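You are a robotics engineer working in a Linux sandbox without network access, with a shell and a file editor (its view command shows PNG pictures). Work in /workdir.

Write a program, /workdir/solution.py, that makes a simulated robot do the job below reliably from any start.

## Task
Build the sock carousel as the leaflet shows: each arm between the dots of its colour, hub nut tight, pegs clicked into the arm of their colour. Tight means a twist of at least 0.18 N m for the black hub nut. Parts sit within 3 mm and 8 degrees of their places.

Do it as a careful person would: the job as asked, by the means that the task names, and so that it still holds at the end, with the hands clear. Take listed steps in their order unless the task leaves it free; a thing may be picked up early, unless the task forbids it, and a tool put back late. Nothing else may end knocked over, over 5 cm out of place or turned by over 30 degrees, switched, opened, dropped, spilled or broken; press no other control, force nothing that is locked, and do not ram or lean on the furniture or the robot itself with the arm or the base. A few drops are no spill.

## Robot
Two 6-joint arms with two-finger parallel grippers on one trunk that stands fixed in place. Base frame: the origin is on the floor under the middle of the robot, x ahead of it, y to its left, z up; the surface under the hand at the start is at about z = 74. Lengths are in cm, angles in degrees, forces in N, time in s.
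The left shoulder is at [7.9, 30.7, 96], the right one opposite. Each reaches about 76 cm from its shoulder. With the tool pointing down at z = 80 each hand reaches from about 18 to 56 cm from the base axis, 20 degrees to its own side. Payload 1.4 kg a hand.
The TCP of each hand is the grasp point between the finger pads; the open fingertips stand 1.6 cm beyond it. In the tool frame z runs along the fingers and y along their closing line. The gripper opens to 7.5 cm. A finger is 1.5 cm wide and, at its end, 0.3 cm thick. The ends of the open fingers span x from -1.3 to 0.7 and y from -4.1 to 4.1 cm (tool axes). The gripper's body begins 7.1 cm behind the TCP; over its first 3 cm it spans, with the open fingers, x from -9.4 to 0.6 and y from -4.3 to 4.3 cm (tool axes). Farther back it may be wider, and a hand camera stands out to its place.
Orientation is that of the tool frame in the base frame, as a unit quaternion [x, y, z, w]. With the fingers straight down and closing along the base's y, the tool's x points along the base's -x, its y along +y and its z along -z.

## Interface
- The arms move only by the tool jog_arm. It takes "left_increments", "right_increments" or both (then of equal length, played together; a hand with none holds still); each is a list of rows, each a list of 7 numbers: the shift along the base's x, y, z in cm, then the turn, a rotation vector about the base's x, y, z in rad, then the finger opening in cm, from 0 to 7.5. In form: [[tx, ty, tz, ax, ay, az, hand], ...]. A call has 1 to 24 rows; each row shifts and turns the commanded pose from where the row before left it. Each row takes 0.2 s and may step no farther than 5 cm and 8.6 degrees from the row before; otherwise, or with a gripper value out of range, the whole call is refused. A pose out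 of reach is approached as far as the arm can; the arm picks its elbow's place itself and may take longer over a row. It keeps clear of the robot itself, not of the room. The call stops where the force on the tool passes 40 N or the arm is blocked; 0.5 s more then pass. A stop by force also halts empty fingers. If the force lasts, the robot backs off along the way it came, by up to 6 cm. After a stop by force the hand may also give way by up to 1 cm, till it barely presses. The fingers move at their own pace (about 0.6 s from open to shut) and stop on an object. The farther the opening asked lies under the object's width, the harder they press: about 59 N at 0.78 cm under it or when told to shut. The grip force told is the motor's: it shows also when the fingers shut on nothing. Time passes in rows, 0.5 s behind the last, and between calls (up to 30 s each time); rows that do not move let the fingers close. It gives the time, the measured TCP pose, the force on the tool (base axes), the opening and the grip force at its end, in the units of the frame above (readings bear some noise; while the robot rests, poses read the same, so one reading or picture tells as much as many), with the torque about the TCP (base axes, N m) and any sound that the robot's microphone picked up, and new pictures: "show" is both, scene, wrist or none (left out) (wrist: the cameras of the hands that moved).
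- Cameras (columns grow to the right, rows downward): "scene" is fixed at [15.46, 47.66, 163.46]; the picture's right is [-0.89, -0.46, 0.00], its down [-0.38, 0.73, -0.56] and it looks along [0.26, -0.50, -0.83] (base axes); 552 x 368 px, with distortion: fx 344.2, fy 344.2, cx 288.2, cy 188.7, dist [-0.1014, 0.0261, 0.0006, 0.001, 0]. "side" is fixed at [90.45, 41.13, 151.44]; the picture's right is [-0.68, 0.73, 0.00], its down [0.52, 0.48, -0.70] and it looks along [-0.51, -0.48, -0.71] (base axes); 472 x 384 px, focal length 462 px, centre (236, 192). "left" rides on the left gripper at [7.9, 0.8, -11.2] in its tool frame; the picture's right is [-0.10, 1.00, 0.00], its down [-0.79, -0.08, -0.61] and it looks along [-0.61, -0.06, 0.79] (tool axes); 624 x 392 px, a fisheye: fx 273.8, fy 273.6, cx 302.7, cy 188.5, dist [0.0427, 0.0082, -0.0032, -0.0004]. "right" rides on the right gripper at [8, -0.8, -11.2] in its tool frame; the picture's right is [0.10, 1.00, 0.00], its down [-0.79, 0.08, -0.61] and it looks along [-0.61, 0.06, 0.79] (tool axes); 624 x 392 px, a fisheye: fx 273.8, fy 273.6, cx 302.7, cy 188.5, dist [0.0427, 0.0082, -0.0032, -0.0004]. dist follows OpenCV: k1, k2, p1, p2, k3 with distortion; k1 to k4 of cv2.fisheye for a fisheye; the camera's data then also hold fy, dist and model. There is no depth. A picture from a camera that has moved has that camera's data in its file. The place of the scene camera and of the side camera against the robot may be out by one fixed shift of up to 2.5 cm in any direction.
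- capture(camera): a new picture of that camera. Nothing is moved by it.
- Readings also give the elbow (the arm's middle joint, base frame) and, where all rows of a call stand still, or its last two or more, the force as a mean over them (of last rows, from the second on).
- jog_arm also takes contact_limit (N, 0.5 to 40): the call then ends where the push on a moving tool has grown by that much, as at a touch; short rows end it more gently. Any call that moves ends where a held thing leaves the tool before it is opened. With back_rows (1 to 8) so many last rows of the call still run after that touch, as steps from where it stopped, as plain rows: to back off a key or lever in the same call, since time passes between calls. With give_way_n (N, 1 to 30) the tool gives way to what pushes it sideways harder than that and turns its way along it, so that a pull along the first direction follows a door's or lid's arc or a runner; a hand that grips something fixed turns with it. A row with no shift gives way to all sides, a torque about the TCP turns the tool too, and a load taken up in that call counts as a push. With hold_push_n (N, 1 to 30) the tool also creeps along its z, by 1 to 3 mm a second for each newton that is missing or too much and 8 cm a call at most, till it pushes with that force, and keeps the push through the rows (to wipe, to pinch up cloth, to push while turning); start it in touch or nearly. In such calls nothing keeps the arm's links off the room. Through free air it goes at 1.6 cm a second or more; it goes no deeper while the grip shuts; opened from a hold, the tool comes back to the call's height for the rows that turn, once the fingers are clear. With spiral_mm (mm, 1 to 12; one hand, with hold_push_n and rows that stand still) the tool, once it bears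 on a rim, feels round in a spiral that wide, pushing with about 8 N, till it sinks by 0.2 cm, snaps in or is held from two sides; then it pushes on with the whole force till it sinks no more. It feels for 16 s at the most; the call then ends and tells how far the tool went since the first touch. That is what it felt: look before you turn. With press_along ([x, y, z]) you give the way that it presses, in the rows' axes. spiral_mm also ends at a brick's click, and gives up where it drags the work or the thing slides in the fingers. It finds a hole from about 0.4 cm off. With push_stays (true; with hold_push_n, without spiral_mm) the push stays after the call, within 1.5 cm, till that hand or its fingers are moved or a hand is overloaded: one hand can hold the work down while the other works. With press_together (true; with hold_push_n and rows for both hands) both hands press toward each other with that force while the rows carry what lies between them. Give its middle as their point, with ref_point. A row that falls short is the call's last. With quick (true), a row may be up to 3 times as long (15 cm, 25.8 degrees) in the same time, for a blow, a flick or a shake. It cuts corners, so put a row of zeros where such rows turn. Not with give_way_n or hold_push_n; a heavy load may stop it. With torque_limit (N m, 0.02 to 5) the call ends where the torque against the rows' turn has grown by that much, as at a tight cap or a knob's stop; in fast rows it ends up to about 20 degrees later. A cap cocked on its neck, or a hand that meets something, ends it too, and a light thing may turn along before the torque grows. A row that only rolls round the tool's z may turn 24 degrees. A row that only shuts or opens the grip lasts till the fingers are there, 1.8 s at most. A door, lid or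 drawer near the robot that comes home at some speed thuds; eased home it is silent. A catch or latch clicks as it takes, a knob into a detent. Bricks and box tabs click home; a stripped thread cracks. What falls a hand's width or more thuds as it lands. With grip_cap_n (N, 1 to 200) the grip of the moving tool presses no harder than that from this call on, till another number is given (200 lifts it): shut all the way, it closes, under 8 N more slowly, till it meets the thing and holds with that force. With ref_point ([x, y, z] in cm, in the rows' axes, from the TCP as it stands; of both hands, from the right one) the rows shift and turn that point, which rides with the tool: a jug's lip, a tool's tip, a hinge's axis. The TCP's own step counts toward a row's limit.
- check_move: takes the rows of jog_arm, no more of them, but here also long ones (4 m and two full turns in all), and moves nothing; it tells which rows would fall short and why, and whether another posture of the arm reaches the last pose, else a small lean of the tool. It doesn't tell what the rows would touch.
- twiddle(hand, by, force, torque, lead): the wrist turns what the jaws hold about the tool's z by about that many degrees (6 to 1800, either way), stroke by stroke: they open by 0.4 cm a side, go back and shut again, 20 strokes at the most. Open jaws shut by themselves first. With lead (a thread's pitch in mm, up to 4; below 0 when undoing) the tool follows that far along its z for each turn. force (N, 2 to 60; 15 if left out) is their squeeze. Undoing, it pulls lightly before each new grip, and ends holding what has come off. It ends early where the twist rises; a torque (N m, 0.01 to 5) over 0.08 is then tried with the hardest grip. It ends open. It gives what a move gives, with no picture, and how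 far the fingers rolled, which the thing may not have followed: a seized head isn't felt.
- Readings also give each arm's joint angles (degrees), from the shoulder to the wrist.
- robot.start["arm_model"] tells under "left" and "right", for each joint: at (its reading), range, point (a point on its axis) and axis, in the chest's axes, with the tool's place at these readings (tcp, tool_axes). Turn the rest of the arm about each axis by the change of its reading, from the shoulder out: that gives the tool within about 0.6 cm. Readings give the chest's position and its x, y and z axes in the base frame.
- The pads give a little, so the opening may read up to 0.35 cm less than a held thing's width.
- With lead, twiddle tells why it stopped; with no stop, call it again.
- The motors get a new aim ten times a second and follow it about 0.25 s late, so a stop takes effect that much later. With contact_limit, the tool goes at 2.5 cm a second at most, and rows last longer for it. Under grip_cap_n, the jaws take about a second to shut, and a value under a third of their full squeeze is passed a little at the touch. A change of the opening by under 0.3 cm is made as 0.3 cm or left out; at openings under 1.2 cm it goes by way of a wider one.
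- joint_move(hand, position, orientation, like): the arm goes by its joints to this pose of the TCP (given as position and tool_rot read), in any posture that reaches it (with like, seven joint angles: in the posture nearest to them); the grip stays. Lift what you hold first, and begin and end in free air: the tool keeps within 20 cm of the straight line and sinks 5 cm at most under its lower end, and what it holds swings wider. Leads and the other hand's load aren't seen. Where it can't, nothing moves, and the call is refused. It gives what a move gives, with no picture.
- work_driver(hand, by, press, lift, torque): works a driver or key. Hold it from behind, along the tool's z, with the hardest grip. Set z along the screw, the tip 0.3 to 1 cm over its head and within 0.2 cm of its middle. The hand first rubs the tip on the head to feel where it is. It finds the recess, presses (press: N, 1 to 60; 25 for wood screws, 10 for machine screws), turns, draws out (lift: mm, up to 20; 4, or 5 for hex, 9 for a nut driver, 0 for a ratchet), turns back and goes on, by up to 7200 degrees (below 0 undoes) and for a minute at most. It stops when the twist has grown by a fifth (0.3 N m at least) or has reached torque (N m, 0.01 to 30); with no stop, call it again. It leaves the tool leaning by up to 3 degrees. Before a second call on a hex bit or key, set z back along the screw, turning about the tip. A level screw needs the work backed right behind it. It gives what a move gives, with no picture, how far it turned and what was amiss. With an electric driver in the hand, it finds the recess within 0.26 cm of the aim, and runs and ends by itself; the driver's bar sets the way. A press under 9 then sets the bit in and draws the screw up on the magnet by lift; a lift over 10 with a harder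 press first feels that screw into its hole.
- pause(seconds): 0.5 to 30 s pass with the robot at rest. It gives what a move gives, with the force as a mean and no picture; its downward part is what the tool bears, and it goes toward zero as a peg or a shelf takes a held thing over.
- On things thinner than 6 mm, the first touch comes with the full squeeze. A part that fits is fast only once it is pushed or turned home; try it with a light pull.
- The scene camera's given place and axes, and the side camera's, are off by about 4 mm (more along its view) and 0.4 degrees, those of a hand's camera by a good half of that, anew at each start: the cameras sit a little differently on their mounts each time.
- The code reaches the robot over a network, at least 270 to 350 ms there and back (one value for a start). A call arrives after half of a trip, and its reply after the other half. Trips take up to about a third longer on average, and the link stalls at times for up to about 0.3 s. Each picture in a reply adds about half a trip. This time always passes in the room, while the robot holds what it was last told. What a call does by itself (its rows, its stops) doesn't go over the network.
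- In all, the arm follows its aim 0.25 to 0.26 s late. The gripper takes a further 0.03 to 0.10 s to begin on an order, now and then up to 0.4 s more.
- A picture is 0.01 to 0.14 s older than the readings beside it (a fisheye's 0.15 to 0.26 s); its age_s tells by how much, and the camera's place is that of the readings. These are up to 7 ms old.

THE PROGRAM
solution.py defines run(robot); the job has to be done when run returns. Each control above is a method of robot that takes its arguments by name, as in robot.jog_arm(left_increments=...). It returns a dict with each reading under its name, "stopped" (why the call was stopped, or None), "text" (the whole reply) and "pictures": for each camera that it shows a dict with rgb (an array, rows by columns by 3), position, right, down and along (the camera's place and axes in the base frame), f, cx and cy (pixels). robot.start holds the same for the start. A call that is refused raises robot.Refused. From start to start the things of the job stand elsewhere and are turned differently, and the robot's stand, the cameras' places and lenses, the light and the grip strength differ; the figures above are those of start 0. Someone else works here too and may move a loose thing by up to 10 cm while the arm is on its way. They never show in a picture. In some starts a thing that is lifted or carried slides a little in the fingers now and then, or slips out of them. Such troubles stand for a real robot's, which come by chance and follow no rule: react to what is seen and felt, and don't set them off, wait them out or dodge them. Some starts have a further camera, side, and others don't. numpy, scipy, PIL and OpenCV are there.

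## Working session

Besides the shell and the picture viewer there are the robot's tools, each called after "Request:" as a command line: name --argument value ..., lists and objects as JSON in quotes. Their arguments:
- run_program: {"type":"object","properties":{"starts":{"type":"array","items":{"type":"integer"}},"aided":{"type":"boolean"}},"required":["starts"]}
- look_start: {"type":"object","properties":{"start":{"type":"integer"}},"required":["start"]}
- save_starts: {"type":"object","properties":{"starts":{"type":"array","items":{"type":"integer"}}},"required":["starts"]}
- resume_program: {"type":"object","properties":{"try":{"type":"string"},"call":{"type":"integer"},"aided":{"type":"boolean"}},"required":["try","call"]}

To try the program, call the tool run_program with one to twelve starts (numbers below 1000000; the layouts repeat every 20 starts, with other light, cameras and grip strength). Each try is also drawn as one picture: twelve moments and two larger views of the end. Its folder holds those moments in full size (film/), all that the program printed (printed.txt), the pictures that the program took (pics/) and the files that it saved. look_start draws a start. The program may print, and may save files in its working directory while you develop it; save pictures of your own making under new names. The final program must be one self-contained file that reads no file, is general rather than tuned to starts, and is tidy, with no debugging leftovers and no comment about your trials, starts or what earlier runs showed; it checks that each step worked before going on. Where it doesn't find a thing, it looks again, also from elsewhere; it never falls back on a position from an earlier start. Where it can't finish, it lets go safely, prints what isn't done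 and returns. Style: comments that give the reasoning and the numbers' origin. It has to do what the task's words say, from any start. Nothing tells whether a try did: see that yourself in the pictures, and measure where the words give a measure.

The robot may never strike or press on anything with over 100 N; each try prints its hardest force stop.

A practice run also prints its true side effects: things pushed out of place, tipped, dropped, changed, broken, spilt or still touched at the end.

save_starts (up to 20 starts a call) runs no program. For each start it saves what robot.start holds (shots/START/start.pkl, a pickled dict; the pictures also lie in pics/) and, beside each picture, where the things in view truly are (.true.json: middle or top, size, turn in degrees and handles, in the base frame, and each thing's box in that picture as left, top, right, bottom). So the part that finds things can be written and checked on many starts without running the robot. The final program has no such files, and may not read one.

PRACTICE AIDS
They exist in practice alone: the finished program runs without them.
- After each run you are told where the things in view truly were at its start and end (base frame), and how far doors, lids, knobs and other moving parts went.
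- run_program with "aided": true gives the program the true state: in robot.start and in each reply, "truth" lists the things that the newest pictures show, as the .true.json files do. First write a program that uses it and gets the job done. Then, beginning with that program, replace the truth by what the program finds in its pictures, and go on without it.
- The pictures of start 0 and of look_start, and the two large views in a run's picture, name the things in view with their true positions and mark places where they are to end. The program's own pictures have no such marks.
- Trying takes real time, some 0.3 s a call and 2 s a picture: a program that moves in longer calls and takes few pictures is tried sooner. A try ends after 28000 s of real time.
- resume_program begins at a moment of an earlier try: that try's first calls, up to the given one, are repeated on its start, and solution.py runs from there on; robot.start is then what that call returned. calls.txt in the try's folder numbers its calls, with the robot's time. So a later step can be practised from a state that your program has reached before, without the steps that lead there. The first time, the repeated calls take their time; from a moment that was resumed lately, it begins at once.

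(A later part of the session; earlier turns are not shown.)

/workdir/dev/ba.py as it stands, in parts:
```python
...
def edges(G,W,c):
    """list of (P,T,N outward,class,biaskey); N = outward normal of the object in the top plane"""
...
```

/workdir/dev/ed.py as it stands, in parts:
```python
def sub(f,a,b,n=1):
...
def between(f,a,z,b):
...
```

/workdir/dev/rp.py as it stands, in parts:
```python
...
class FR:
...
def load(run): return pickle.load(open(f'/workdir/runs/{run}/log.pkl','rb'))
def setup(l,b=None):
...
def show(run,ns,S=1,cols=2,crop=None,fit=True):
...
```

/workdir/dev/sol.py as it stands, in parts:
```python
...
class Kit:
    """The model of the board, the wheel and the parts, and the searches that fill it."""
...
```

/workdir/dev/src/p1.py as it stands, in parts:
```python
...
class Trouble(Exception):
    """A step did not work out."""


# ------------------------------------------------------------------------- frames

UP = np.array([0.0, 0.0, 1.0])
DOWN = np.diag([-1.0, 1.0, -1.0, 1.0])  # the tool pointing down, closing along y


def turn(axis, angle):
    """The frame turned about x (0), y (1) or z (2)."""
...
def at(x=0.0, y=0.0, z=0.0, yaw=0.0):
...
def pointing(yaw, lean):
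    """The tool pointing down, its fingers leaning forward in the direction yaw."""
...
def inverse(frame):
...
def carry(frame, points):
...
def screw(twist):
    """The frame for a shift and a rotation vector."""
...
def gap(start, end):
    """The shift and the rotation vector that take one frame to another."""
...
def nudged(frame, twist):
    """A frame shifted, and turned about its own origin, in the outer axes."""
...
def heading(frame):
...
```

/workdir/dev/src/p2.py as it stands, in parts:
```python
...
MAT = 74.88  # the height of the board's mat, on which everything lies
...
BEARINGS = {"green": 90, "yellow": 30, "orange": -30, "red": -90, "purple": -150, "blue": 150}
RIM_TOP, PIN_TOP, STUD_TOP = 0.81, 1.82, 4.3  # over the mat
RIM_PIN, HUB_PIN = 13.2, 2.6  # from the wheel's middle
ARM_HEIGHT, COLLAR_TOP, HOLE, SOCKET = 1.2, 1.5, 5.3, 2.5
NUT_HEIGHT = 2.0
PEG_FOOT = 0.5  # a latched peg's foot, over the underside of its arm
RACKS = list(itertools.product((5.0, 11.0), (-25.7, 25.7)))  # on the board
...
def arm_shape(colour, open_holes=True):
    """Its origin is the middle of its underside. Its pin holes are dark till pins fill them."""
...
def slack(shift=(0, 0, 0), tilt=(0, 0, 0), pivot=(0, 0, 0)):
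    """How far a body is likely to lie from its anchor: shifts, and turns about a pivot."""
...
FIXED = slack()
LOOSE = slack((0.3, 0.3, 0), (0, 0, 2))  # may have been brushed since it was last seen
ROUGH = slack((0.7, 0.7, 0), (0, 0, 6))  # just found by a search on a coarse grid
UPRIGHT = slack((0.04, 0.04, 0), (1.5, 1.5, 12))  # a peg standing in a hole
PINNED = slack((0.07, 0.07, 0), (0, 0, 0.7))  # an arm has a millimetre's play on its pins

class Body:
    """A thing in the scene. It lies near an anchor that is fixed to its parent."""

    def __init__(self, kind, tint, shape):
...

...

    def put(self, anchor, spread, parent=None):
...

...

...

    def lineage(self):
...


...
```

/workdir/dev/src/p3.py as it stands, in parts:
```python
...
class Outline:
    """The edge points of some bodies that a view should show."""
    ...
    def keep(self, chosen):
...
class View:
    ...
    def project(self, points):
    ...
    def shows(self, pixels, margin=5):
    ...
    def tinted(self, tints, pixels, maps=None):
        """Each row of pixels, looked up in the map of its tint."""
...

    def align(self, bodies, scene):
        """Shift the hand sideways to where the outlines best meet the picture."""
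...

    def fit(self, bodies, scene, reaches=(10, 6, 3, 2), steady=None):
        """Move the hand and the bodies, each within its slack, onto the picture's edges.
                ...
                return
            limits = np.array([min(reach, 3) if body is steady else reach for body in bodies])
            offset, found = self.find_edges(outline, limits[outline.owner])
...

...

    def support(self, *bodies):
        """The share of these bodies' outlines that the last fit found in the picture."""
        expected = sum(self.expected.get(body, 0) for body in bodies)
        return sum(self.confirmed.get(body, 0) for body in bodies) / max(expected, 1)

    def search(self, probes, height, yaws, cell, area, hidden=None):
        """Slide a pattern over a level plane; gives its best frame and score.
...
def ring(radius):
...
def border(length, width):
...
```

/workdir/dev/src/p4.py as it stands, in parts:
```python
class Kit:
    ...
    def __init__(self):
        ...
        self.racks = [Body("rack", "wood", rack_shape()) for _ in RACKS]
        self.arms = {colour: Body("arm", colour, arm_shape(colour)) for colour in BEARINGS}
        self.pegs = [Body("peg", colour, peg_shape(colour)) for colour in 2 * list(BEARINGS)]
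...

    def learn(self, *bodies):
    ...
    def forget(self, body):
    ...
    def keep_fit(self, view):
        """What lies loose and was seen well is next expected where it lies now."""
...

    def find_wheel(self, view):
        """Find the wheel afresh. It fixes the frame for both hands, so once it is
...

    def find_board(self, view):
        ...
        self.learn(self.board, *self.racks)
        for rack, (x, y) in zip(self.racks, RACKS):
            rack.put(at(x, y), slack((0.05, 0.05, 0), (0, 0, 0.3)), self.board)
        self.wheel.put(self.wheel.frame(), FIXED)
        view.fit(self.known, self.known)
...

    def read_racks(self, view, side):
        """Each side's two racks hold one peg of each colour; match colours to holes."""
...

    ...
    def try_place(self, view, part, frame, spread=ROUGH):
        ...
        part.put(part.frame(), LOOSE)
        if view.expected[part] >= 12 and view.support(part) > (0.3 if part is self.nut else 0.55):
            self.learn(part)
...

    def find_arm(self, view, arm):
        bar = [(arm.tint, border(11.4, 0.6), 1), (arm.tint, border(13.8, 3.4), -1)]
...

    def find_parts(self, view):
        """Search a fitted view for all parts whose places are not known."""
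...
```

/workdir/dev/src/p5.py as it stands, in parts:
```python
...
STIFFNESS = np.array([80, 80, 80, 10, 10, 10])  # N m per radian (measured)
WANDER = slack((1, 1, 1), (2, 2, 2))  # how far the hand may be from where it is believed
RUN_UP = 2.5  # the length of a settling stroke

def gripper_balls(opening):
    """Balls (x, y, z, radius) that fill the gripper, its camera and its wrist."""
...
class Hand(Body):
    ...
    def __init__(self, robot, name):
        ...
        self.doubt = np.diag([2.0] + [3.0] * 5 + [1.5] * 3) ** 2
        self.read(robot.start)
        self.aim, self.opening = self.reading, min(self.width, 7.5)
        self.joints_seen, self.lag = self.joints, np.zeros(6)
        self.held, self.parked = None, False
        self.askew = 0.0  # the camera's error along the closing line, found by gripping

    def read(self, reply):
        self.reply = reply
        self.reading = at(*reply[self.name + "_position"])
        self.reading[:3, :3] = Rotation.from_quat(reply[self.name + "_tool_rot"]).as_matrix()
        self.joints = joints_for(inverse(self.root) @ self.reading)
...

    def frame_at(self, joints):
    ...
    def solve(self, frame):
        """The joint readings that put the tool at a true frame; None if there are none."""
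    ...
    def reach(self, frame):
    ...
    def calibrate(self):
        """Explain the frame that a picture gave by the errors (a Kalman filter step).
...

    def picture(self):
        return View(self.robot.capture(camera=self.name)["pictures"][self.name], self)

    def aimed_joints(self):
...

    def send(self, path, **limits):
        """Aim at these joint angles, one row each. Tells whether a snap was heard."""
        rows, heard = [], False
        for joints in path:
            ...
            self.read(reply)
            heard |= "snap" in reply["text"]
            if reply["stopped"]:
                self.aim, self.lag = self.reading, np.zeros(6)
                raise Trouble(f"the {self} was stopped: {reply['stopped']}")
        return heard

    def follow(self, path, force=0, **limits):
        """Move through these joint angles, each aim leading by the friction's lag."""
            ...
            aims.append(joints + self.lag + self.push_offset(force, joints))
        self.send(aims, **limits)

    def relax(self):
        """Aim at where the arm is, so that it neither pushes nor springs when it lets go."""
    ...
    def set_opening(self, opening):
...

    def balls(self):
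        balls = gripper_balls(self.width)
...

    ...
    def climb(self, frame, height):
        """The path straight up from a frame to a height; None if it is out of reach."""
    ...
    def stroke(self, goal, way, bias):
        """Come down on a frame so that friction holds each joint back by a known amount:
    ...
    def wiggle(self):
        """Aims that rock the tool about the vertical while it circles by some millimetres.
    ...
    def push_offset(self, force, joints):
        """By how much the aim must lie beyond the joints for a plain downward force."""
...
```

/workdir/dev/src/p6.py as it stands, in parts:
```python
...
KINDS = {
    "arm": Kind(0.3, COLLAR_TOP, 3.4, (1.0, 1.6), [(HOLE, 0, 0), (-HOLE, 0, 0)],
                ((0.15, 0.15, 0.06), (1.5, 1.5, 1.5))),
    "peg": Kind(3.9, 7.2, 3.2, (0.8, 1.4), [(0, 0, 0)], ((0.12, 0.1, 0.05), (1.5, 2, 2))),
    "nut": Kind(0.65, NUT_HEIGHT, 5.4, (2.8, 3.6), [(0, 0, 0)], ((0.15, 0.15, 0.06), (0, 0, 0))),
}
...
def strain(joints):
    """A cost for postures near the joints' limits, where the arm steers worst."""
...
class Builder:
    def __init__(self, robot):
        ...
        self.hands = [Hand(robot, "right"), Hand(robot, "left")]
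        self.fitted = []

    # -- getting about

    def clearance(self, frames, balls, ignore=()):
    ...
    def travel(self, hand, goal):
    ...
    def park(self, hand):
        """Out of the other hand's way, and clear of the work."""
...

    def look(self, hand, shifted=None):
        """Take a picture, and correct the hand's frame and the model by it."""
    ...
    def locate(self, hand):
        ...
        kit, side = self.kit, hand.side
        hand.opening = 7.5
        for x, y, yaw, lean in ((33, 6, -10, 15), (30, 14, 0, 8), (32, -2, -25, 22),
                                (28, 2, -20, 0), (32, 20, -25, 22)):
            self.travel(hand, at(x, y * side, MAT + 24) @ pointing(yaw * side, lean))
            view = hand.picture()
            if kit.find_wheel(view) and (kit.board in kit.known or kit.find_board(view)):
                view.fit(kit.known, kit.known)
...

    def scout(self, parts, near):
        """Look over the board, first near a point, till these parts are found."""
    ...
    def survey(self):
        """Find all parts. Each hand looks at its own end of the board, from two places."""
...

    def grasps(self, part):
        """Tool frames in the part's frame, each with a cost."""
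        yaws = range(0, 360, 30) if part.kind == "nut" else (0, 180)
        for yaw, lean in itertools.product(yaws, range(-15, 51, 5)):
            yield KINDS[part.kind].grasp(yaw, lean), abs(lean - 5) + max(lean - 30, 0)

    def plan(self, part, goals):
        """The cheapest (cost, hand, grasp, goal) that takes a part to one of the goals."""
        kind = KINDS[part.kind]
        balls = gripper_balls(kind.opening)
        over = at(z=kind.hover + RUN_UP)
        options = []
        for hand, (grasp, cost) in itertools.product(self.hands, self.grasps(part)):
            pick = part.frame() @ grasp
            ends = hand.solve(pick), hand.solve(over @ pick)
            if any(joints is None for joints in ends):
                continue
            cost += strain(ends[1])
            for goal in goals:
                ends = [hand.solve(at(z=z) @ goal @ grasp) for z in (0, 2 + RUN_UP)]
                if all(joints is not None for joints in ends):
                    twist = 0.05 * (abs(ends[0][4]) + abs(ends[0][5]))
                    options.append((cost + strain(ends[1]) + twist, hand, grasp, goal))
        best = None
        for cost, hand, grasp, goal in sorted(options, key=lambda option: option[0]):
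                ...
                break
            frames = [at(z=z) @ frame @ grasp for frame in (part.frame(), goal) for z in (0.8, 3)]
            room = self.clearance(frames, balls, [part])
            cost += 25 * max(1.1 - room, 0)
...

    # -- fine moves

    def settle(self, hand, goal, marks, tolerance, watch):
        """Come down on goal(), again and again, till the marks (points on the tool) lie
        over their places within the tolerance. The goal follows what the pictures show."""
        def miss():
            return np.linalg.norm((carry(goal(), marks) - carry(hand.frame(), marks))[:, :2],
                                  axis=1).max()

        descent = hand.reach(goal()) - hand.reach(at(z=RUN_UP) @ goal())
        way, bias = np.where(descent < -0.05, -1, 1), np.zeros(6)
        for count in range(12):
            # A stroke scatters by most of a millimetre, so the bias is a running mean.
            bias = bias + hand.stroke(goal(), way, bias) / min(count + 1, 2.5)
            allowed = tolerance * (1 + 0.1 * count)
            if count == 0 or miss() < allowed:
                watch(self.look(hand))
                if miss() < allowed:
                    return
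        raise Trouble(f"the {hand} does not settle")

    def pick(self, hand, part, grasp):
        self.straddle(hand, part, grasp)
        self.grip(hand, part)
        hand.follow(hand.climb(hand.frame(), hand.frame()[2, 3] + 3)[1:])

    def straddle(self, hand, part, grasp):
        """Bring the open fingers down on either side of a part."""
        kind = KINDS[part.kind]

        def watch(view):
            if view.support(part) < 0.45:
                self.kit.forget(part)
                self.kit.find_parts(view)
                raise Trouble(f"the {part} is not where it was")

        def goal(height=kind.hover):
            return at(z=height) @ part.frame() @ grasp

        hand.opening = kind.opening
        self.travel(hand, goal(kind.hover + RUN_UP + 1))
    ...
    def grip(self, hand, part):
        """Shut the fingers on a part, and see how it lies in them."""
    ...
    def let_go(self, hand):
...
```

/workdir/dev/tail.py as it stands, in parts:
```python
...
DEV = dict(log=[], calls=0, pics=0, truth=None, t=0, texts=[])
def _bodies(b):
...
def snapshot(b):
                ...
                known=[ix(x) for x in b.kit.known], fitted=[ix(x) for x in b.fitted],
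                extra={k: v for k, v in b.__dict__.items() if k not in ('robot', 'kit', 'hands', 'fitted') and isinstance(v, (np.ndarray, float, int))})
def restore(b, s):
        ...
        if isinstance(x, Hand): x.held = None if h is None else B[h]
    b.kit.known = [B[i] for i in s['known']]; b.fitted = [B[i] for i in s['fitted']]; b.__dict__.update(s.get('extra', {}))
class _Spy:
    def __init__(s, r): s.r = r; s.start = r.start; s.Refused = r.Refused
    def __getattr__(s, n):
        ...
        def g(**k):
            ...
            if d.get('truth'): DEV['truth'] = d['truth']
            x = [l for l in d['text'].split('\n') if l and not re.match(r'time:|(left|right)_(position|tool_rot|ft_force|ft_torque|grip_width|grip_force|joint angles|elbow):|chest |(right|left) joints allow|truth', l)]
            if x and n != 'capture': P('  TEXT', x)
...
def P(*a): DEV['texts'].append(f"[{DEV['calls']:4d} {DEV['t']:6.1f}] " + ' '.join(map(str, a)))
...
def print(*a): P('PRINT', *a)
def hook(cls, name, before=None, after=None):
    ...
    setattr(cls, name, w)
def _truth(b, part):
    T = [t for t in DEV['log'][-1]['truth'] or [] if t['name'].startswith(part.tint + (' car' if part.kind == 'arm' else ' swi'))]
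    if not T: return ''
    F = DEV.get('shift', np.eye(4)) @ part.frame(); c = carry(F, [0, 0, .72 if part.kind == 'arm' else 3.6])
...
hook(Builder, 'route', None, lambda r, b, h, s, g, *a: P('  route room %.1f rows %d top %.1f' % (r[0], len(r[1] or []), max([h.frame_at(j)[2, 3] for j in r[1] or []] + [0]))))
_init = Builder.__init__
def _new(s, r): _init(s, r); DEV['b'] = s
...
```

```bash
cd /workdir/dev; python - <<'E'
from ed import *
s=open('src/p6.py').read()
i=s.index('    # -- fine moves')
open('src/p6.py','w').write(s[:i])
open('src/p7.py','w').write('''    # -- fine moves

    def settle(self, hand, goal, marks, tolerance, watch):
        """Come down on goal(), again and again, till the marks (points on the tool) lie
        over their places within the tolerance. The goal follows what the pictures show."""
        def miss():
            return np.linalg.norm((carry(goal(), marks) - carry(hand.frame(), marks))[:, :2],
                                  axis=1).max()

        self.travel(hand, at(z=RUN_UP + 1) @ goal())
        watch(self.look(hand))
        descent = hand.reach(goal()) - hand.reach(at(z=RUN_UP) @ goal())
        way, bias = np.where(descent < -0.05, -1, 1), np.zeros(6)
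        for count in range(12):
            # A stroke scatters by most of a millimetre, so the bias is a running mean.
            bias = bias + hand.stroke(goal(), way, bias) / min(count + 1, 2.5)
            allowed = tolerance * (1 + 0.1 * count)
            if count == 0 or miss() < allowed:
                watch(self.look(hand))
                if miss() < allowed:
                    return
        raise Trouble(f"the {hand} does not settle")

    def straddle(self, hand, part, grasp):
        """Bring the open fingers down on either side of a part."""
        kind = KINDS[part.kind]

        def watch(view):
            if view.support(part) < 0.45 and part not in self.fitted:
                self.kit.forget(part)
                self.kit.find_parts(view)
                raise Trouble(f"the {part} is not where it was")

        def goal(height=kind.hover):
            return at(z=height) @ part.frame() @ grasp

        hand.opening = kind.opening
        self.settle(hand, goal, [(1, 0, 1), (-1, 0, 1)], 0.25, watch)
        hand.send(hand.descent(hand.frame()[2, 3] - goal(0)[2, 3]))

    def shut(self, hand, part):
        """Shut the fingers on a part. Gives its frame, now centred between them."""
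        kind = KINDS[part.kind]
        hand.set_opening(0)
        if not kind.widths[0] < hand.width < kind.widths[1]:
            hand.let_go(kind.opening)
            raise Trouble(f"the {part} is not between the fingers")
        aside = carry(inverse(hand.frame()) @ part.frame(), kind.pivot)[1]
        return at(*-aside * hand.frame()[:3, 1]) @ part.frame()

    def pick(self, hand, part, grasp):
        kind = KINDS[part.kind]
        self.straddle(hand, part, grasp)
        centred = self.shut(hand, part)
        self.origin = part.local(), part.spread, part.parent
        # Seen while it still stands on its support, its height in the hand is known.
        part.put(centred, slack((0.25, 0.25, 0.02), kind.play, kind.pivot))
        hand.held = part
        try:
            if self.look(hand).support(part) > 0.6:
                hand.recentre(carry(part.frame(), kind.pivot))
        finally:
            part.put(inverse(hand.frame()) @ part.frame(), kind.in_hand, hand)
        hand.rise(3)

    def take(self, part, base, seats):
        """Get a part into a hand that can bring it to one of the seats on a base."""
        goals = [base.frame() @ seat for seat in seats]
        plan = self.plan(part, goals)
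        if not plan:
            raise Trouble(f"no way to take the {part} to its place")
        _, hand, grasp, goal = plan
        seat = inverse(base.frame()) @ goal
        if not hand.held:
            self.pick(hand, part, grasp)
        return hand, lambda: base.frame() @ seat

    def bring(self, hand, place, hover, tolerance):
        """Carry the held part to hover over place(). Gives the height that it got."""
        part = hand.held

        def watch(view):
            if view.support(part) < 0.75:
                self.kit.find_in_hand(view)
            if view.support(part) < 0.4:
                raise Trouble(f"the {part} is not seen in the fingers")

        def goal():
            return at(z=hover) @ place() @ inverse(part.local())

        self.settle(hand, goal, carry(part.local(), KINDS[part.kind].marks), tolerance, watch)
        return part.frame()[2, 3] - place()[2, 3]

    def release(self, hand, frame, spread, parent):
        """Leave the held part where it is expected, and rise clear of it."""
        part = hand.held
        kind = KINDS[part.kind]
        part.put(inverse(parent.frame()) @ frame if parent else frame, spread, parent)
        hand.let_go(kind.opening)
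        hand.rise(kind.hover + 1.5)

    def put_back(self, hand):
        local, spread, parent = self.origin
        frame = parent.frame() @ local if parent else local
        hand.send(hand.descent(self.bring(hand, lambda: frame, 1.6, 0.15) + 0.1))
        self.release(hand, frame, spread, parent)

    # -- the steps of the leaflet

    def fit_arm(self, arm):
        wheel, marks = self.kit.wheel, KINDS["arm"].marks
        seats = [turn(2, BEARINGS[arm.tint]) @ at((RIM_PIN + HUB_PIN) / 2, 0, RIM_TOP, yaw)
                 for yaw in (0, 180)]
        hand, place = self.take(arm, wheel, seats)

        def height():
            """Of the higher end; on the pins' tips it is 0.8 or more."""
            self.look(hand)
            return carry(inverse(place()) @ arm.frame(), marks)[:, 2].max()

        for _ in range(4):
            hand.send(hand.descent(self.bring(hand, place, PIN_TOP - RIM_TOP + 0.5, 0.08) + 0.3))
            if height() < 0.5:
                break
            hand.send(hand.wiggle())
            if height() < 0.5:
                break
            hand.rise(3)
        else:
            raise Trouble(f"the {arm} does not go onto its pins")
        arm.shape = arm_shape(arm.tint, open_holes=False)
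        self.release(hand, place(), slack((0.1, 0.1, 0.3), (2, 3, 1)), wheel)
        if height() > 0.3:
            raise Trouble(f"the {arm} does not lie on its pins")
        arm.put(arm.anchor, PINNED, wheel)
        self.fitted.append(arm)

    def fit_nut(self, nut):
        """Set the nut on the stud, where it sinks to the start of its thread."""
        wheel = self.kit.wheel
        hand, place = self.take(nut, wheel, [at(z=NUT_START, yaw=yaw) for yaw in range(0, 360, 30)])
        for _ in range(4):
            hand.send(hand.descent(self.bring(hand, place, STUD_TOP - NUT_START + 0.5, 0.12) + 0.4))
            self.look(hand)
            if nut.frame()[2, 3] - place()[2, 3] < 0.4:
                break
            hand.rise(3)
        else:
            raise Trouble("the nut does not go onto the stud")
        self.release(hand, wheel.frame() @ at(z=NUT_START), THREADED, wheel)
        self.fitted.append(nut)

    def widest_arc(self):
        """The hand, the lean and the run of yaws that turn the nut farthest in one grip.
        At a lean of 15 the wrist stands on the nut's axis, so the arm moves least."""
        arcs = []
        for hand, lean in itertools.product(self.hands, (15, 20, 25, 30)):
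            def reached(yaw):
                frame = self.kit.wheel.frame() @ KINDS["nut"].grasp(yaw, lean)
                ends = [hand.solve(at(z=z) @ frame) for z in (NUT_SEAT, NUT_START + 4.5)]
                return all(joints is not None and joints[2] > 36 for joints in ends)

            arcs += [(hand, lean, list(yaws)[1:-1])
                     for good, yaws in itertools.groupby(range(180, -181, -5), reached) if good]
        arcs = [arc for arc in arcs if len(arc[2]) > 8]
        if not arcs:
            raise Trouble("no hand can turn the nut")
        return max(arcs, key=lambda arc: len(arc[2]) - arc[1] / 2)

    def tighten(self, nut):
        kind = KINDS["nut"]
        for _ in range(30):  # six turns in all
            hand, lean, yaws = self.widest_arc()
            self.straddle(hand, nut, kind.grasp(yaws[0], lean))
            try:
                tight = self.wind(hand, self.shut(hand, nut), yaws[0] - yaws[-1])
            finally:
                hand.let_go(kind.opening)
            hand.rise(kind.hover + 1.5)
            if tight:
                self.look(hand)
                if nut.local()[2, 3] > NUT_SEAT + 0.25:
                    raise Trouble("the nut binds before it meets the arms")
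                return
        raise Trouble("the nut does not get tight")

    def wind(self, hand, frame, angle):
        """Turn the gripped nut clockwise by an angle at most. Tells whether it got tight.

        The wheel lies loose, so the hand presses it onto the mat, where each newton
        holds about 0.04 N m. From the seat on, the twist grows by 0.02 N m a degree.
        """
        nut, axis, start = self.kit.nut, at(*frame[:3, 3]), hand.frame()
        height, turned, twist, seated = nut.local()[2, 3], 0, 0, 0
        while turned < angle and twist < TIGHT:
            step = 4 if twist > 0.13 else 15 if height < NUT_SEAT + 0.3 else 45
            step = min(step, angle - turned)
            stops = turned + np.linspace(0, step, 1 + math.ceil(step / 7.5))[1:]
            path = [hand.reach(axis @ at(z=-PITCH * stop / 360, yaw=-stop) @ inverse(axis) @ start)
                    for stop in stops]
            hand.follow(path, force=min(22 + seated / 3, 30) if twist > 0.13 else 12)
            turned += step
            # The reading includes the joints' friction, as felt while the nut ran free.
            reading = hand.reply[hand.name + "_ft_torque"][2]
            if height > NUT_SEAT + 0.2 or not self.idling:
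                self.idling.append(reading)
            twist = reading - np.median(self.idling)
            seated = seated + step if twist > 0.13 else 0
            if seated > 44:
                raise Trouble("the wheel turns with the nut")
        nut.put(at(z=max(height - PITCH * turned / 360, NUT_SEAT)), THREADED, self.kit.wheel)
        return twist >= TIGHT

    def sockets(self, colour, inner):
        """The frames of a latched peg on its arm. It swivels, so any yaw will do."""
        arm = self.kit.arms[colour]
        outward = np.sign(arm.anchor[:3, 3] @ arm.anchor[:3, 0])
        return [at((-SOCKET if inner else SOCKET) * outward, 0, PEG_FOOT, yaw)
                for yaw in range(0, 360, 15)]

    def next_peg(self, inner):
        """The peg to fit next. The hardest goes first, while its neighbours leave room."""
        def cost(peg, inner):
            goals = self.kit.arms[peg.tint].frame() @ self.sockets(peg.tint, inner)
            plan = self.plan(peg, goals) if peg in self.kit.known else None
            return plan[0] if plan else 1000

        choices = []
        for colour in BEARINGS:
            pegs = [peg for peg in self.kit.pegs if peg.tint == colour and peg not in self.fitted]
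            if inner and len(pegs) == 2:
                # Its twin has to reach the outer socket later.
                pairs = [(cost(a, True), cost(b, False), a) for a, b in (pegs, pegs[::-1])]
                choices.append(min(pairs, key=lambda pair: pair[0] + pair[1])[::2])
            elif pegs and not inner:
                choices.append((cost(pegs[0], False), pegs[0]))
        return max(choices, key=lambda choice: choice[0] % 1000)[1]

    def fit_peg(self, peg, inner):
        arm = self.kit.arms[peg.tint]
        hand, place = self.take(peg, arm, self.sockets(peg.tint, inner))
        for _ in range(4):
            if self.press(hand, self.bring(hand, place, COLLAR_TOP - PEG_FOOT + 0.5, 0.1)):
                break
            hand.relax()
            hand.rise(3)
        else:
            raise Trouble(f"the {peg} does not click")
        self.fitted.append(peg)
        self.release(hand, place(), UPRIGHT, arm)
        self.look(hand)

    def press(self, hand, height):
        """Lower a peg into its socket and push harder till it snaps, at 5 to 25 N."""
        hand.snapped = False
        hand.send(hand.descent(height))
        aimed, offset = hand.aimed_joints(), hand.push_offset(1, hand.joints)
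        force = 0
        while not hand.snapped and force < 36:
            hand.send([aimed + offset * (force + more) for more in (1.5, 3, 4.5, 6)])
            force += 6
        if force:
            hand.send([aimed + offset * less for less in np.linspace(force, 0, 5)[1:]])
        return hand.snapped

    # -- the whole job

    def recover(self, trouble):
        """Bring the model back in line with what the hands hold and see."""
        for hand in self.hands:
            if hand.held and hand.width < KINDS[hand.held.kind].widths[0] - 0.3:
                print(f"the {hand.held} has slipped out")
                hand.held.put(hand.held.frame(), LOOSE)
                self.kit.forget(hand.held)
                hand.held = None
        if isinstance(trouble, Lost):
            self.locate(trouble.hand)

    def attempt(self, step, part, *arguments):
        """Do a step, and try it afresh if something goes wrong."""
        trouble = None
        for count in range(6):
            try:
                if trouble:
                    self.recover(trouble)
                if part.parent in self.hands and count % 2 == 0:
                    self.put_back(part.parent)
                self.scout([part], part.frame()[:3, 3])
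                if part in self.fitted and step != self.tighten:
                    return
                return step(part, *arguments)
            except Trouble as new:
                trouble = new
                print(trouble)
        raise trouble

    def build(self):
        kit = self.kit
        self.survey()
        for colour in ("green", "purple", "orange", "blue", "yellow", "red"):
            self.attempt(self.fit_arm, kit.arms[colour])
        self.attempt(self.fit_nut, kit.nut)
        self.attempt(self.tighten, kit.nut)
        for inner in 6 * [True] + 6 * [False]:
            self.attempt(self.fit_peg, self.next_peg(inner), inner)

    def finish(self):
        """Put down what is still held, and take the hands clear."""
        for hand in self.hands:
            try:
                self.recover(None)
                if hand.held:
                    self.put_back(hand)
                self.park(hand)
            except Trouble as trouble:
                print(trouble)


def run(robot):
    builder = Builder(robot)
    try:
        builder.build()
    except Trouble as trouble:
        print("Not finished:", trouble)
    builder.finish()
''')
sub('p1.py','''    """A step did not work out."""
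''','''    """A step did not work out."""


class Lost(Trouble):
    """A hand's picture does not fit the model."""

    def __init__(self, hand):
        super().__init__(f"the {hand}'s picture does not fit the model")
        self.hand = hand
''')
sub('p2.py','''NUT_HEIGHT = 2.0
''','''NUT_HEIGHT, PITCH = 2.0, 0.2
NUT_START, NUT_SEAT = 3.21, RIM_TOP + ARM_HEIGHT  # its underside, over the mat
TIGHT = 0.42  # N m: the 0.18 asked for, and room for the error of the motors' reading
''')
sub('p2.py','''

class Body:''','''THREADED = slack((0.04, 0.04, 0.15))  # the nut on the stud


class Body:''')
sub('p5.py','''        self.held, self.parked = None, False
''','''        self.held, self.parked = None, False
''')
sub('p5.py','''        self.read(robot.start)
''','''        self.snapped = False
        self.read(robot.start)
''')
sub('p5.py','''        self.reply = reply
''','''        self.reply = reply
        self.snapped |= "heard: snap" in reply.get("text", "")
''')
sub('p5.py','''one row each. Tells whether a snap was heard."""
        rows, heard = [], False''','''one row each."""
        rows = []''')
sub('p5.py','''            heard |= "snap" in reply["text"]
''','')
sub('p5.py','''        return heard
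''','')
sub('p5.py','def send(self, path, **limits):','def send(self, path):')
sub('p5.py','''},
                                       **limits)''','})')
sub('p5.py','force=0, **limits):','force=0):')
sub('p5.py','self.send(aims, **limits)','self.send(aims)')
sub('p5.py','''    def picture(self):''','''    def recentre(self, point):
        """A point seen to be gripped lies midway between the fingers. Half of what the
        camera says otherwise is put down to its mount."""
        aside = carry(inverse(self.frame()), point)[1] / 2
        self.askew -= aside
        self.put(self.frame() @ at(y=aside), WANDER)
        self.calibrate()

    def picture(self):''')
sub('p5.py','''    def balls(self):''','''    def let_go(self, opening):
        self.relax()
        self.set_opening(opening)
        self.held = None

    def rise(self, height):
        path = self.climb(self.frame(), self.frame()[2, 3] + height)
        if path is None:
            raise Trouble(f"the {self} cannot rise")
        self.follow(path[1:])

    def balls(self):''')
between('p6.py','    def look(self','    def scout(','''    def look(self, hand):
        """Take a picture, and correct the hand's frame and the model by it."""
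        kit, view = self.kit, hand.picture()
        standing = [body for body in kit.known if body is not hand.held]
        view.align(standing, kit.known)
        view.fit(kit.known, kit.known, steady=[b for b in kit.known if b.parent is hand])
        # The wheel may have been moved, so it has to fit as well as the rest does.
        on_wheel = [body for body in standing if kit.wheel in body.lineage()]
        groups = on_wheel, [body for body in standing if body not in on_wheel]
        if view.support(*standing) < 0.45 or any(
                view.count(*group) > 60 and view.support(*group) < 0.3 for group in groups):
            hand.put(hand.frame_at(hand.joints), WANDER)
            raise Lost(hand)
        kit.keep_fit(view)
        hand.calibrate()
        return view

    def locate(self, hand):
        """Let a hand find the wheel and the board, from one place after another."""
        kit, side = self.kit, hand.side
        if not hand.held:
            hand.opening = 7.5
        for x, y, yaw, lean in ((33, 6, -10, 15), (30, 14, 0, 8), (32, -2, -25, 22),
                                (28, 2, -20, 0), (32, 20, -25, 22)):
            self.travel(hand, at(x, y * side, MAT + 24) @ pointing(yaw * side, lean))
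            view = hand.picture()
            if kit.find_base(view):
                view.fit(kit.known, kit.known)
                kit.keep_fit(view)
                hand.calibrate()
                kit.find_parts(view)
                return
        raise Trouble(f"the {hand}'s camera does not find the wheel and the board")

''')
sub('p6.py','''            hand.opening = 7.5
            self.travel(hand, frame)
            kit.find_parts(self.look(hand))
''','''            hand.opening = 7.5
            self.travel(hand, frame)
            kit.find_parts(self.look(hand))
        if any(part not in kit.known for part in parts):
            raise Trouble(f"the {parts[0]} is not to be found")
''')
sub('p6.py','''        self.fitted = []
''','''        self.fitted = []
        self.origin = None  # where the part in hand was taken from
        self.idling = []  # the twists read while the nut ran free
''')
between('p6.py','    def grasps(self','        best = None','''    def grasps(self, part):
        """Ways to have a part in hand: (hand, the tool's frame on the part, cost)."""
        if part.parent in self.hands:
            yield part.parent, inverse(part.local()), 0
            return
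        kind = KINDS[part.kind]
        yaws = range(0, 360, 30) if part.kind == "nut" else (0, 180)
        for hand, yaw, lean in itertools.product(self.hands, yaws, range(-15, 51, 5)):
            grasp = kind.grasp(yaw, lean)
            ends = [hand.solve(at(z=z) @ part.frame() @ grasp) for z in (0, kind.hover + RUN_UP)]
            if all(joints is not None for joints in ends):
                yield hand, grasp, abs(lean - 5) + max(lean - 30, 0) + strain(ends[1])

    def plan(self, part, goals):
        """The cheapest (cost, hand, grasp, goal) that takes a part to one of the goals."""
        balls = gripper_balls(KINDS[part.kind].opening)
        options = []
        for (hand, grasp, cost), goal in itertools.product(self.grasps(part), goals):
            ends = [hand.solve(at(z=z) @ goal @ grasp) for z in (0, 2 + RUN_UP)]
            if all(joints is not None for joints in ends):
                twist = 0.05 * (abs(ends[0][4]) + abs(ends[0][5]))
                options.append((cost + strain(ends[1]) + twist, hand, grasp, goal))
''')
sub('p6.py','''            frames = [at(z=z) @ frame @ grasp for frame in (part.frame(), goal) for z in (0.8, 3)]
''','''            sites = [goal] if hand.held else [part.frame(), goal]
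            frames = [at(z=z) @ site @ grasp for site in sites for z in (0.8, 3)]
''')
sub('p3.py','reaches=(10, 6, 3, 2), steady=None)','reaches=(10, 6, 3, 2), steady=())')
sub('p3.py','if body is steady else','if body in steady else')
sub('p3.py','''    def support(self, *bodies):
        """The share of these bodies' outlines that the last fit found in the picture."""
        expected = sum(self.expected.get(body, 0) for body in bodies)
        return sum(self.confirmed.get(body, 0) for body in bodies) / max(expected, 1)
''','''    def count(self, *bodies):
        """How many edge points of these bodies the last fit looked for."""
        return sum(self.expected.get(body, 0) for body in bodies)

    def support(self, *bodies):
        """The share of them that it found."""
        return sum(self.confirmed.get(body, 0) for body in bodies) / max(self.count(*bodies), 1)
''')
between('p3.py','    def align(self','    def fit(self','''    def best_move(self, bodies, scene, moves, weights):
        """That one of the moves (frames) which best takes the bodies onto their edges."""
        outline = Outline(self, bodies, scene)
        outline.keep(slice(None, None, 1 + len(outline.points) // 150))
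        if not len(outline.points):
            return at()
        moved = outline.points @ moves[:, :3, :3].transpose(0, 2, 1) + moves[:, None, :3, 3]
        pixels = self.project(moved.transpose(1, 0, 2))
        blurred = np.array([cv2.GaussianBlur(layer, None, 2) for layer in self.maps])
        inner, outer = (self.tinted(outline.tint, pixels + side * outline.normals[:, None], blurred)
                        for side in (-3, 3))
        score = (np.clip(inner - outer, 0, 0.7) * self.shows(pixels, 1)).sum(0)
        return moves[np.argmax(score * weights)]

    def align(self, bodies, scene):
        """Shift the hand sideways to where the outlines best meet the picture."""
        shifts = np.array(list(itertools.product(np.arange(-2.4, 2.5, 0.3), repeat=2)))
        move = self.best_move(bodies, scene, np.array([at(*shift) for shift in shifts]),
                              1 - 0.02 * (shifts ** 2).sum(1))
        self.hand.put(inverse(move) @ self.hand.frame(), self.hand.spread)

''')
between('p4.py','    def find_wheel(self','    def read_racks','''    def find_base(self, view):
        """Find the wheel and the board afresh, and the hand with them. The board as first
        seen fixes the frame for both hands."""
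        hand, wheel, board = view.hand, self.wheel, self.board
        before = [body.frame() for body in (hand, wheel, board)]
        found = self.find_wheel(view) and self.find_board(view)
        if found and board in self.known:
            shift = before[2] @ inverse(board.frame())
            before = [shift @ body.frame() for body in (hand, wheel, board)]
        elif found:
            before = [body.frame() for body in (hand, wheel, board)]
            self.learn(wheel, board, *self.racks)
        for body, frame, spread in zip((hand, wheel, board), before, (WANDER, LOOSE, FIXED)):
            body.put(frame, spread)
        return found

    def find_wheel(self, view):
        wheel, hand = self.wheel, view.hand
        rim = [("white", ring(13.3), 1), ("white", ring(11.2), -0.5), ("white", ring(15.4), -0.5)]
        dots = [(colour, carry(turn(2, bearing), np.vstack([ring(0.5) + [RIM_PIN, side, 0]
                                                            for side in (1.62, -1.62)])), 1)
                for colour, bearing in BEARINGS.items()]
        scene = [wheel] + [body for body in self.known if body.lineage()[-1] in (wheel, hand)]
        # The hand's true tilt is up to 6 degrees off its reading, which warps the rim.
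        believed, guesses = hand.frame(), []
        for twist in itertools.product([0], [0], (-2, 0, 2), (-4, 0, 4), (-4, 0, 4), [0]):
            hand.put(nudged(believed, twist), FIXED)
            guesses.append((*view.search(rim, RIM_TOP, [0], 0.5, (at(45, 0, MAT), 20, 28)),
                            hand.frame()))
        for found, _, guess in sorted(guesses, key=lambda entry: -entry[1])[:4]:
            hand.put(guess, FIXED)
            found, _ = view.search(dots, RIM_TOP, range(0, 360, 4), 0.4, (found, 1.3, 1.3))
            wheel.put(found, FIXED)
            hand.put(guess, slack((2, 2, 2), (5, 5, 5)))
            view.fit([wheel], scene, (16, 12, 8, 5, 3, 2))
            if view.count(wheel) > 80 and view.support(wheel) > 0.65:
                return True
        return False

    def find_board(self, view):
        """The mat is dark on a light table. Its racks are on the side away from the robot."""
        mat = [("dark", border(27.6, 75.6), 1), ("dark", border(31.2, 79.2), -1)]
        middle = at(*self.wheel.frame()[:3, 3])
        found, _ = view.search(mat, 0, range(-90, 90, 3), 0.6, (middle, 11, 11))
        self.board.put(found, ROUGH)
        bodies = [self.wheel, self.board, *self.racks]
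        view.fit(bodies, bodies + [body for body in self.known if body.parent])
        return view.support(self.board) > 0.5

''')
sub('p4.py','''        self.arms = {''','''        for rack, (x, y) in zip(self.racks, RACKS):
            rack.put(at(x, y), slack((0.05, 0.05, 0), (0, 0, 0.3)), self.board)
        self.arms = {''')
sub('p4.py','view.support(part) > (0.3 if part is self.nut else 0.55)','view.support(part) > 0.55')
sub('p4.py','''    def find_arm(self''','''    def find_in_hand(self, view):
        """The held part may have slid or swung between the pads; keep the better fit."""
        hand, part = view.hand, view.hand.held
        anchor, spread, before = part.anchor, part.spread, view.confirmed[part]
        pads = hand.frame() @ at(z=1)
        shifts = np.arange(-1.25, 1.3, 0.25)
        twists = np.array(list(itertools.product(shifts, [0], shifts, [0], range(-21, 22, 3), [0])))
        moves = np.array([pads @ screw(twist) @ inverse(pads) for twist in twists])
        weights = 1 - 0.1 * ((twists / [1.25, 1, 1.25, 1, 21, 1]) ** 2).sum(1)
        move = view.best_move([part], self.known, moves, weights)
        part.put(inverse(hand.frame()) @ move @ part.frame(), 3 * spread, hand)
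        view.fit(self.known, self.known, (5, 3, 2))
        better = view.confirmed[part] > 1.2 * before + 2
        part.put(part.local() if better else anchor, spread, hand)
        view.fit(self.known, self.known, (3, 2))

    def find_arm(self''')
sub('p5.py','''WANDER = slack((1, 1, 1), (2, 2, 2))  # how far the hand may be from where it is believed
''','')
sub('p2.py','''THREADED =''','''WANDER = slack((1, 1, 1), (2, 2, 2))  # a hand, from where it is believed to be
THREADED =''')
sub('tail.py',"isinstance(v, (np.ndarray, float, int))})","isinstance(v, (np.ndarray, float, int, list))}, origin=b.origin and (b.origin[0], b.origin[1], ix(b.origin[2])))")
sub('tail.py',"b.__dict__.update(s.get('extra', {}))","b.__dict__.update(s.get('extra', {}))\n    if s.get('origin'): o = s['origin']; b.origin = o[0], o[1], None if o[2] is None else B[o[2]]")
sub('tail.py',"extra={k: v for","extra={k: (v.copy() if hasattr(v, 'copy') else v) for")
sub('tail.py',"(right|left) joints allow|truth'","(right|left) joints allow|truth|(right|left)_mean force'")
sub('tail.py',"_init = Builder","""hook(Hand, 'follow', None, lambda r, h, p, force=0: force and P('    wind F%.0f' % force, h.reply[h.name + '_ft_force'], h.reply[h.name + '_ft_torque'], 'yaw %.0f' % heading(h.frame() @ DOWN)))
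hook(Builder, 'press', lambda b, h, z: DEV.update(z0=h.frame(), c0=DEV['calls']), lambda r, b, h, z: P('  pressed', r, 'calls', DEV['calls'] - DEV['c0'], 'height %.2f' % z, gap(DEV['z0'], h.frame())))
hook(Kit, 'find_in_hand', lambda k, v: DEV.update(l0=v.hand.held.local(), n0=v.confirmed[v.hand.held]), lambda r, k, v: P('  in_hand', DEV['n0'], '->', v.confirmed[v.hand.held], v.expected[v.hand.held], gap(DEV['l0'], v.hand.held.local())))
hook(Builder, 'put_back', lambda b, h: P('  PUT BACK', h.held))
hook(Builder, 'locate', None, lambda r, b, h: P('  located', h.name, b.kit.wheel.frame()[:2, 3], heading(b.kit.wheel.frame()), 'unknown', [str(x) for x in _bodies(b)[:-2] if x not in b.kit.known]))
_init = Builder""")
sub('tail.py',"def _truth(b, part):\n","def _truth(b, part):\n    if part.kind == 'nut': return 'z %.2f' % (part.frame()[2, 3] - MAT)\n")
E
grep -h "heard" ../runs/01[34]*/printed.txt ../runs/01[34]*/*.txt | head -3 | cut -c1-200; ./mk.sh; cat > z.py <<'E'
from rp import *
import time
for run in sorted(glob.glob('/workdir/runs/015*')):
    L=load(run.split('/')[-1]); b=Builder(FR()); out=[]; t=time.time()
    for l in L['log']:
        b0,h0=setup(l); h=[x for x in b.hands if x.name==l['hand']][0]
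        for k in ('reading','joints','width'): setattr(h,k,getattr(h0,k))
        h.put(h.frame_at(h.joints),WANDER); b.robot.pic=b0.robot.pic; kit=b.kit
        try:
            if 'locate' in l['where']:
                v=h.picture(); ok=kit.find_base(v); out.append('B%d'%ok)
                if ok: v.fit(kit.known,kit.known); kit.keep_fit(v); h.calibrate(); kit.find_parts(v)
            else: v=b.look(h); kit.find_parts(v)
            out.append('%.2f/%d%s'%(v.support(*kit.known),len(kit.known),'n' if kit.nut in kit.known else ''))
        except Trouble as e: out.append('LOST')
    print(run[-8:],*out,(inverse(kit.board.frame())@kit.nut.frame())[:2,3],(inverse(kit.board.frame())@kit.wheel.frame())[:2,3],'%.0fs'%(time.time()-t))
E
python z.py
```

```text
r  at [ 39.03 -11.43  81.46] err [ 0.08  0.07 -0.34] [-0.11 -0.38  0.03] w 1.1 f [ 0.2 -0.3 12.5] [ 0.04  0.11 -0.05] dq [-0.35 -3.96 -2.03  4.47 -0.97 -0.59] None t 173.3 ['heard: snap']
r  at [ 39.03 -11.43  81.46] err [ 0.08  0.07 -0.34] [-0.11 -0.38  0.03] w 1.1 f [ 0.2 -0.3 12.5] [ 0.04  0.11 -0.05] dq [-0.35 -3.96 -2.03  4.47 -0.97 -0.59] None t 173.3 ['heard: snap']Traceback (most recent call last):
  File "/workdir/dev/z.py", line 13, in <module>
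    else: v=b.look(h); kit.find_parts(v)
            ~~~~~~^^^
  File "/workdir/dev/sol.py", line 1125, in look
    view.align(standing, kit.known)
    ~~~~~~~~~~^^^^^^^^^^^^^^^^^^^^^
  File "/workdir/dev/sol.py", line 538, in align
    move = self.best_move(bodies, scene, np.array([at(*shift) for shift in shifts]),
                          1 - 0.02 * (shifts ** 2).sum(1))
  File "/workdir/dev/sol.py", line 523, in best_move
    outline = Outline(self, bodies, scene)
  File "/workdir/dev/sol.py", line 395, in __init__
    edges = np.vstack([body.shape.edges for body in bodies])
    return _nx.concatenate(arrs, 0, dtype=dtype, casting=casting)
           ~~~~~~~~~~~~~~~^^^^^^^^^^^^^^^^^^^^^^^^^^^^^^^^^^^^^^^
ValueError: need at least one array to concatenate
```

```bash
cd /workdir/dev; cat > z2.py <<'E'
from rp import *
L=load('015_start0'); print([l['where'] for l in L['log']])
l=L['log'][0]; b,h=setup(l); v=h.picture(); k=b.kit
print(k.find_wheel(v), v.count(k.wheel), v.support(k.wheel)); print(k.find_board(v), v.count(k.board), v.support(k.board))
E
python z2.py
```

```text
[['run', 'EXPERIMENT', 'survey'], ['run', 'EXPERIMENT', 'survey'], ['run', 'EXPERIMENT', 'survey'], ['run', 'EXPERIMENT', 'survey'], ['run', 'EXPERIMENT', 'survey'], ['run', 'EXPERIMENT', 'survey']]
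True 234 0.9358974358974359
True 15 0.9333333333333333
```

```bash
cd /workdir/dev; sed -i "s/if 'locate' in l\['where'\]:/if l['hand'] not in done:/; s/ok=kit.find_base(v);/ok=kit.find_base(v); done+=[l['hand']]*ok; out.append(str((v.count(kit.board),v.count(*kit.racks),round(v.support(*kit.racks),2))));/; s/out=\[\]; t=/out=[]; done=[]; t=/" z.py; python z.py
```

```text
Traceback (most recent call last):
  File "/workdir/dev/z.py", line 11, in <module>
    v=h.picture(); ok=kit.find_base(v); done+=[l['hand']]*ok; out.append(str((v.count(kit.board),v.count(*kit.racks),round(v.support(*kit.racks),2)))); out.append('B%d'%ok)
                                              ~~~~~~~~~~~^~~
TypeError: can't multiply sequence by non-int of type 'numpy.bool'
```

```bash
cd /workdir/dev; sed -i "s/\]\*ok;/]*int(ok);/; s/out.append(str((v.count(kit.board),v.count(\*kit.racks),round(v.support(\*kit.racks),2))))/out.append('(%d %d %.2f)'%(v.count(kit.board),v.count(*kit.racks),v.support(*kit.racks)))/" z.py; python z.py
```

```text
5_start0 (14 28 0.82) B1 0.93/21 (30 44 0.98) B1 0.00/22 0.00/22 0.96/22 0.00/22 0.00/22 [ -6.6 -35.5] [-0.03 -0.05] 8s
_start11 (35 35 0.86) B1 0.83/20n 0.00/20n (20 18 1.00) B1 0.94/23n 0.98/25n [ -6.54 -35.54] [0.02 0.  ] 6s
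_start12 (26 71 0.68) B1 0.00/21 (40 51 0.96) B1 0.00/21 0.00/21 0.00/21 0.00/21 0.00/23 [ -7.95 -36.7 ] [-0.01 -0.08] 8s
_start15 (26 70 0.70) B1 0.95/22 (41 51 0.94) B1 0.00/22 0.90/22 0.97/22 0.00/22 0.00/22 [ -6.45 -35.65] [-0.01 -0.11] 8s
_start17 (26 74 0.73) B1 0.93/22 (36 52 0.94) B1 0.00/22 0.94/22 0.96/22 0.00/22 0.00/24 [ -6.75 -35.35] [-0.08 -0.02] 8s
_start19 (32 9 0.67) B0 0.00/0 (39 41 0.78) B1 0.00/18 0.00/21 0.00/21 0.00/21 0.00/21 [ -6.6  -35.35] [ 0.04 -0.04] 8s
5_start2 (32 34 0.79) B1 0.84/21n (34 28 0.96) B1 0.96/23n [ -6.43 -35.46] [-0.01 -0.06] 4s
5_start3 (33 78 0.71) B1 0.94/22 (37 50 0.96) B1 0.00/22 0.96/22 0.97/22 0.00/22 0.00/24 [ -6.6 -35.5] [-0.05 -0.05] 8s
5_start4 (23 72 0.71) B1 0.96/22 (38 52 0.94) B1 0.00/22 0.94/22 0.96/22 0.00/22 0.00/23 [ -6.6 -35.5] [ 0.02 -0.1 ] 8s
5_start5 (38 36 0.83) B1 0.82/19n 0.00/21n 0.94/22n (23 18 1.00) B1 0.93/25n [ -6.52 -35.46] [-0.05  0.02] 7s
5_start7 (13 31 0.84) B1 0.00/19 (36 48 0.98) B1 0.00/21 0.00/21 0.00/21 0.00/21 0.00/21 [ -6.45 -32.5 ] [-0.07 -0.06] 8s
5_start8 (32 34 0.85) B1 0.88/21n 0.00/22n (37 18 1.00) B1 0.93/25n [ -8.15 -37.  ] [-0.02 -0.09] 5s
```

```bash
cd /workdir/dev; cat > z.py <<'E'
from rp import *
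import time
tp=Kit.try_place
def try_place(k,v,p,f,*a):
    r=tp(k,v,p,f,*a)
    if not r or p is k.nut: out.append('<%s %d/%d %s>'%(str(p)[:3],v.confirmed[p],v.expected[p],(inverse(k.board.frame())@p.frame())[:2,3].round()))
    return r
Kit.try_place=try_place
for run in sys.argv[1].split(','):
    L=load('015_start'+run); b=Builder(FR()); out=[]; t=time.time(); done=[]
    for l in L['log']:
        b0,h0=setup(l); h=[x for x in b.hands if x.name==l['hand']][0]
        for k in ('reading','joints','width'): setattr(h,k,getattr(h0,k))
        h.put(h.frame_at(h.joints),WANDER); b.robot.pic=b0.robot.pic; kit=b.kit
        try:
            if l['hand'] not in done:
                v=h.picture(); ok=kit.find_base(v); done+=[l['hand']]*int(ok); out.append('| %s B%d(%d/%d)'%(l['hand'][0],ok,v.confirmed.get(kit.board,0),v.count(kit.board)))
                if ok: v.fit(kit.known,kit.known); kit.keep_fit(v); h.calibrate(); out.append('%.2f'%v.support(*kit.known)); kit.find_parts(v)
            else: v=b.look(h); out.append('| %s %.2f'%(l['hand'][0],v.support(*kit.known))); kit.find_parts(v)
        except Trouble as e: out.append('LOST')
    print(run,*out,[str(x) for x in _bodies(b)[:-2] if x not in kit.known],'%.0fs'%(time.time()-t))
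E
sed -i 's/^from rp import \*/from rp import *\nfrom rp import _bodies/' z.py; python z.py 0,12,19,7
```

```text
0 | r B1(13/14) 0.92 <yel 0/0 [17. 45.]> | l B1(29/30) 0.96 <yel 0/0 [ -7. -26.]> <red 0/0 [-11. -25.]> <nut 0/0 [ -7. -35.]> | l 0.86 <yel 0/0 [17. 41.]> | l 0.96 | l 0.80 <yel 0/0 [ -7. -23.]> <red 0/0 [-11. -25.]> <nut 0/0 [ -6. -32.]> | l 0.95 <yel 0/0 [ -7. -26.]> <red 0/0 [-11. -25.]> <nut 0/0 [ -7. -36.]> ['yellow arm', 'red arm', 'nut'] 9s
12 | r B1(24/26) 0.83 <blu 0/0 [21. 47.]> | l B1(40/40) 0.95 <yel 0/0 [ -7. -25.]> <red 0/0 [-11. -26.]> <blu 0/0 [ -1. -25.]> <nut 0/0 [ -8. -37.]> | l 0.95 <blu 0/0 [22. 41.]> | l 0.96 <blu 0/0 [22. 42.]> | l 0.87 <yel 0/0 [ -7. -25.]> <red 0/0 [-12. -25.]> <blu 0/0 [ -2. -23.]> <nut 0/0 [ -8. -36.]> | l 0.91 <blu 0/0 [ -2. -26.]> <nut 0/0 [ -8. -37.]> ['blue arm', 'nut'] 9s
19 | r B0(16/32) | l B1(37/39) 0.92 <yel 0/0 [ -7. -24.]> <red 0/0 [-11. -25.]> <blu 0/0 [ -2. -24.]> <nut 0/0 [ -7. -35.]> | l 0.92 <yel 0/0 [ -8. -17.]> <blu 0/0 [ -2. -23.]> | l 0.97 <blu 0/0 [21. 46.]> | l 0.80 <yel 0/0 [ -7. -25.]> <red 0/0 [-12. -25.]> <blu 0/0 [ -2. -22.]> | l 0.97 <red 0/0 [-12. -25.]> <blu 0/0 [22. 43.]> ['yellow arm', 'red arm', 'blue arm', 'nut'] 8s
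7 | r B1(9/13) 0.84 <red 0/0 [  9. -35.]> <blu 0/0 [21. 46.]> | l B1(32/36) 0.94 <yel 0/0 [ -7. -24.]> <red 0/0 [-11. -23.]> <blu 0/0 [ -2. -26.]> <nut 0/0 [ -8. -32.]> | l 0.86 <blu 0/0 [21. 44.]> | l 0.97 <blu 0/0 [21. 45.]> | l 0.72 <yel 0/0 [ -7. -25.]> <red 0/0 [-12. -25.]> <blu 0/0 [21. 44.]> | l 0.90 <yel 0/0 [ -7. -26.]> <red 0/0 [-12. -25.]> <blu 0/0 [21. 47.]> <nut 0/0 [ -6. -33.]> ['yellow arm', 'red arm', 'blue arm', 'nut'] 9s
```

```bash
cd /workdir/dev; sed -i "s/load('015_start'+run)/load(run)/; s/for l in L\['log'\]:/for l in L['log'][:6]:/" z.py; python z.py 016_start4,016_start5,016_start9; python rp.py 015_start19 1 1.5 1 - raw
```

```text
016_start4 | r B1(23/25) 0.91 | r 0.98 <nut 21/63 [ -7. -35.]> | r 0.96 | l B1(37/39) 0.95 <nut 0/0 [ -7. -36.]> | l 0.89 | l 0.95 ['nut'] 6s
016_start5 | r B1(32/48) 0.94 <gre 0/0 [-2. 25.]> <ora 6/9 [-12.  25.]> <pur 0/0 [-6. 25.]> <nut 50/58 [ -6. -35.]> | r 0.79 <gre 0/0 [-2. 25.]> <ora 0/0 [-11.  23.]> <pur 0/0 [-7. 24.]> | r 0.93 | l B1(29/32) 0.94 | l 0.91 | l 0.97 [] 7s
016_start9 | r B1(30/31) 0.85 <yel 0/0 [17. 47.]> | r 0.98 <nut 37/61 [ -7. -35.]> | r 0.96 | l B1(34/38) 0.96 | l 0.92 | l 0.97 [] 6s
```

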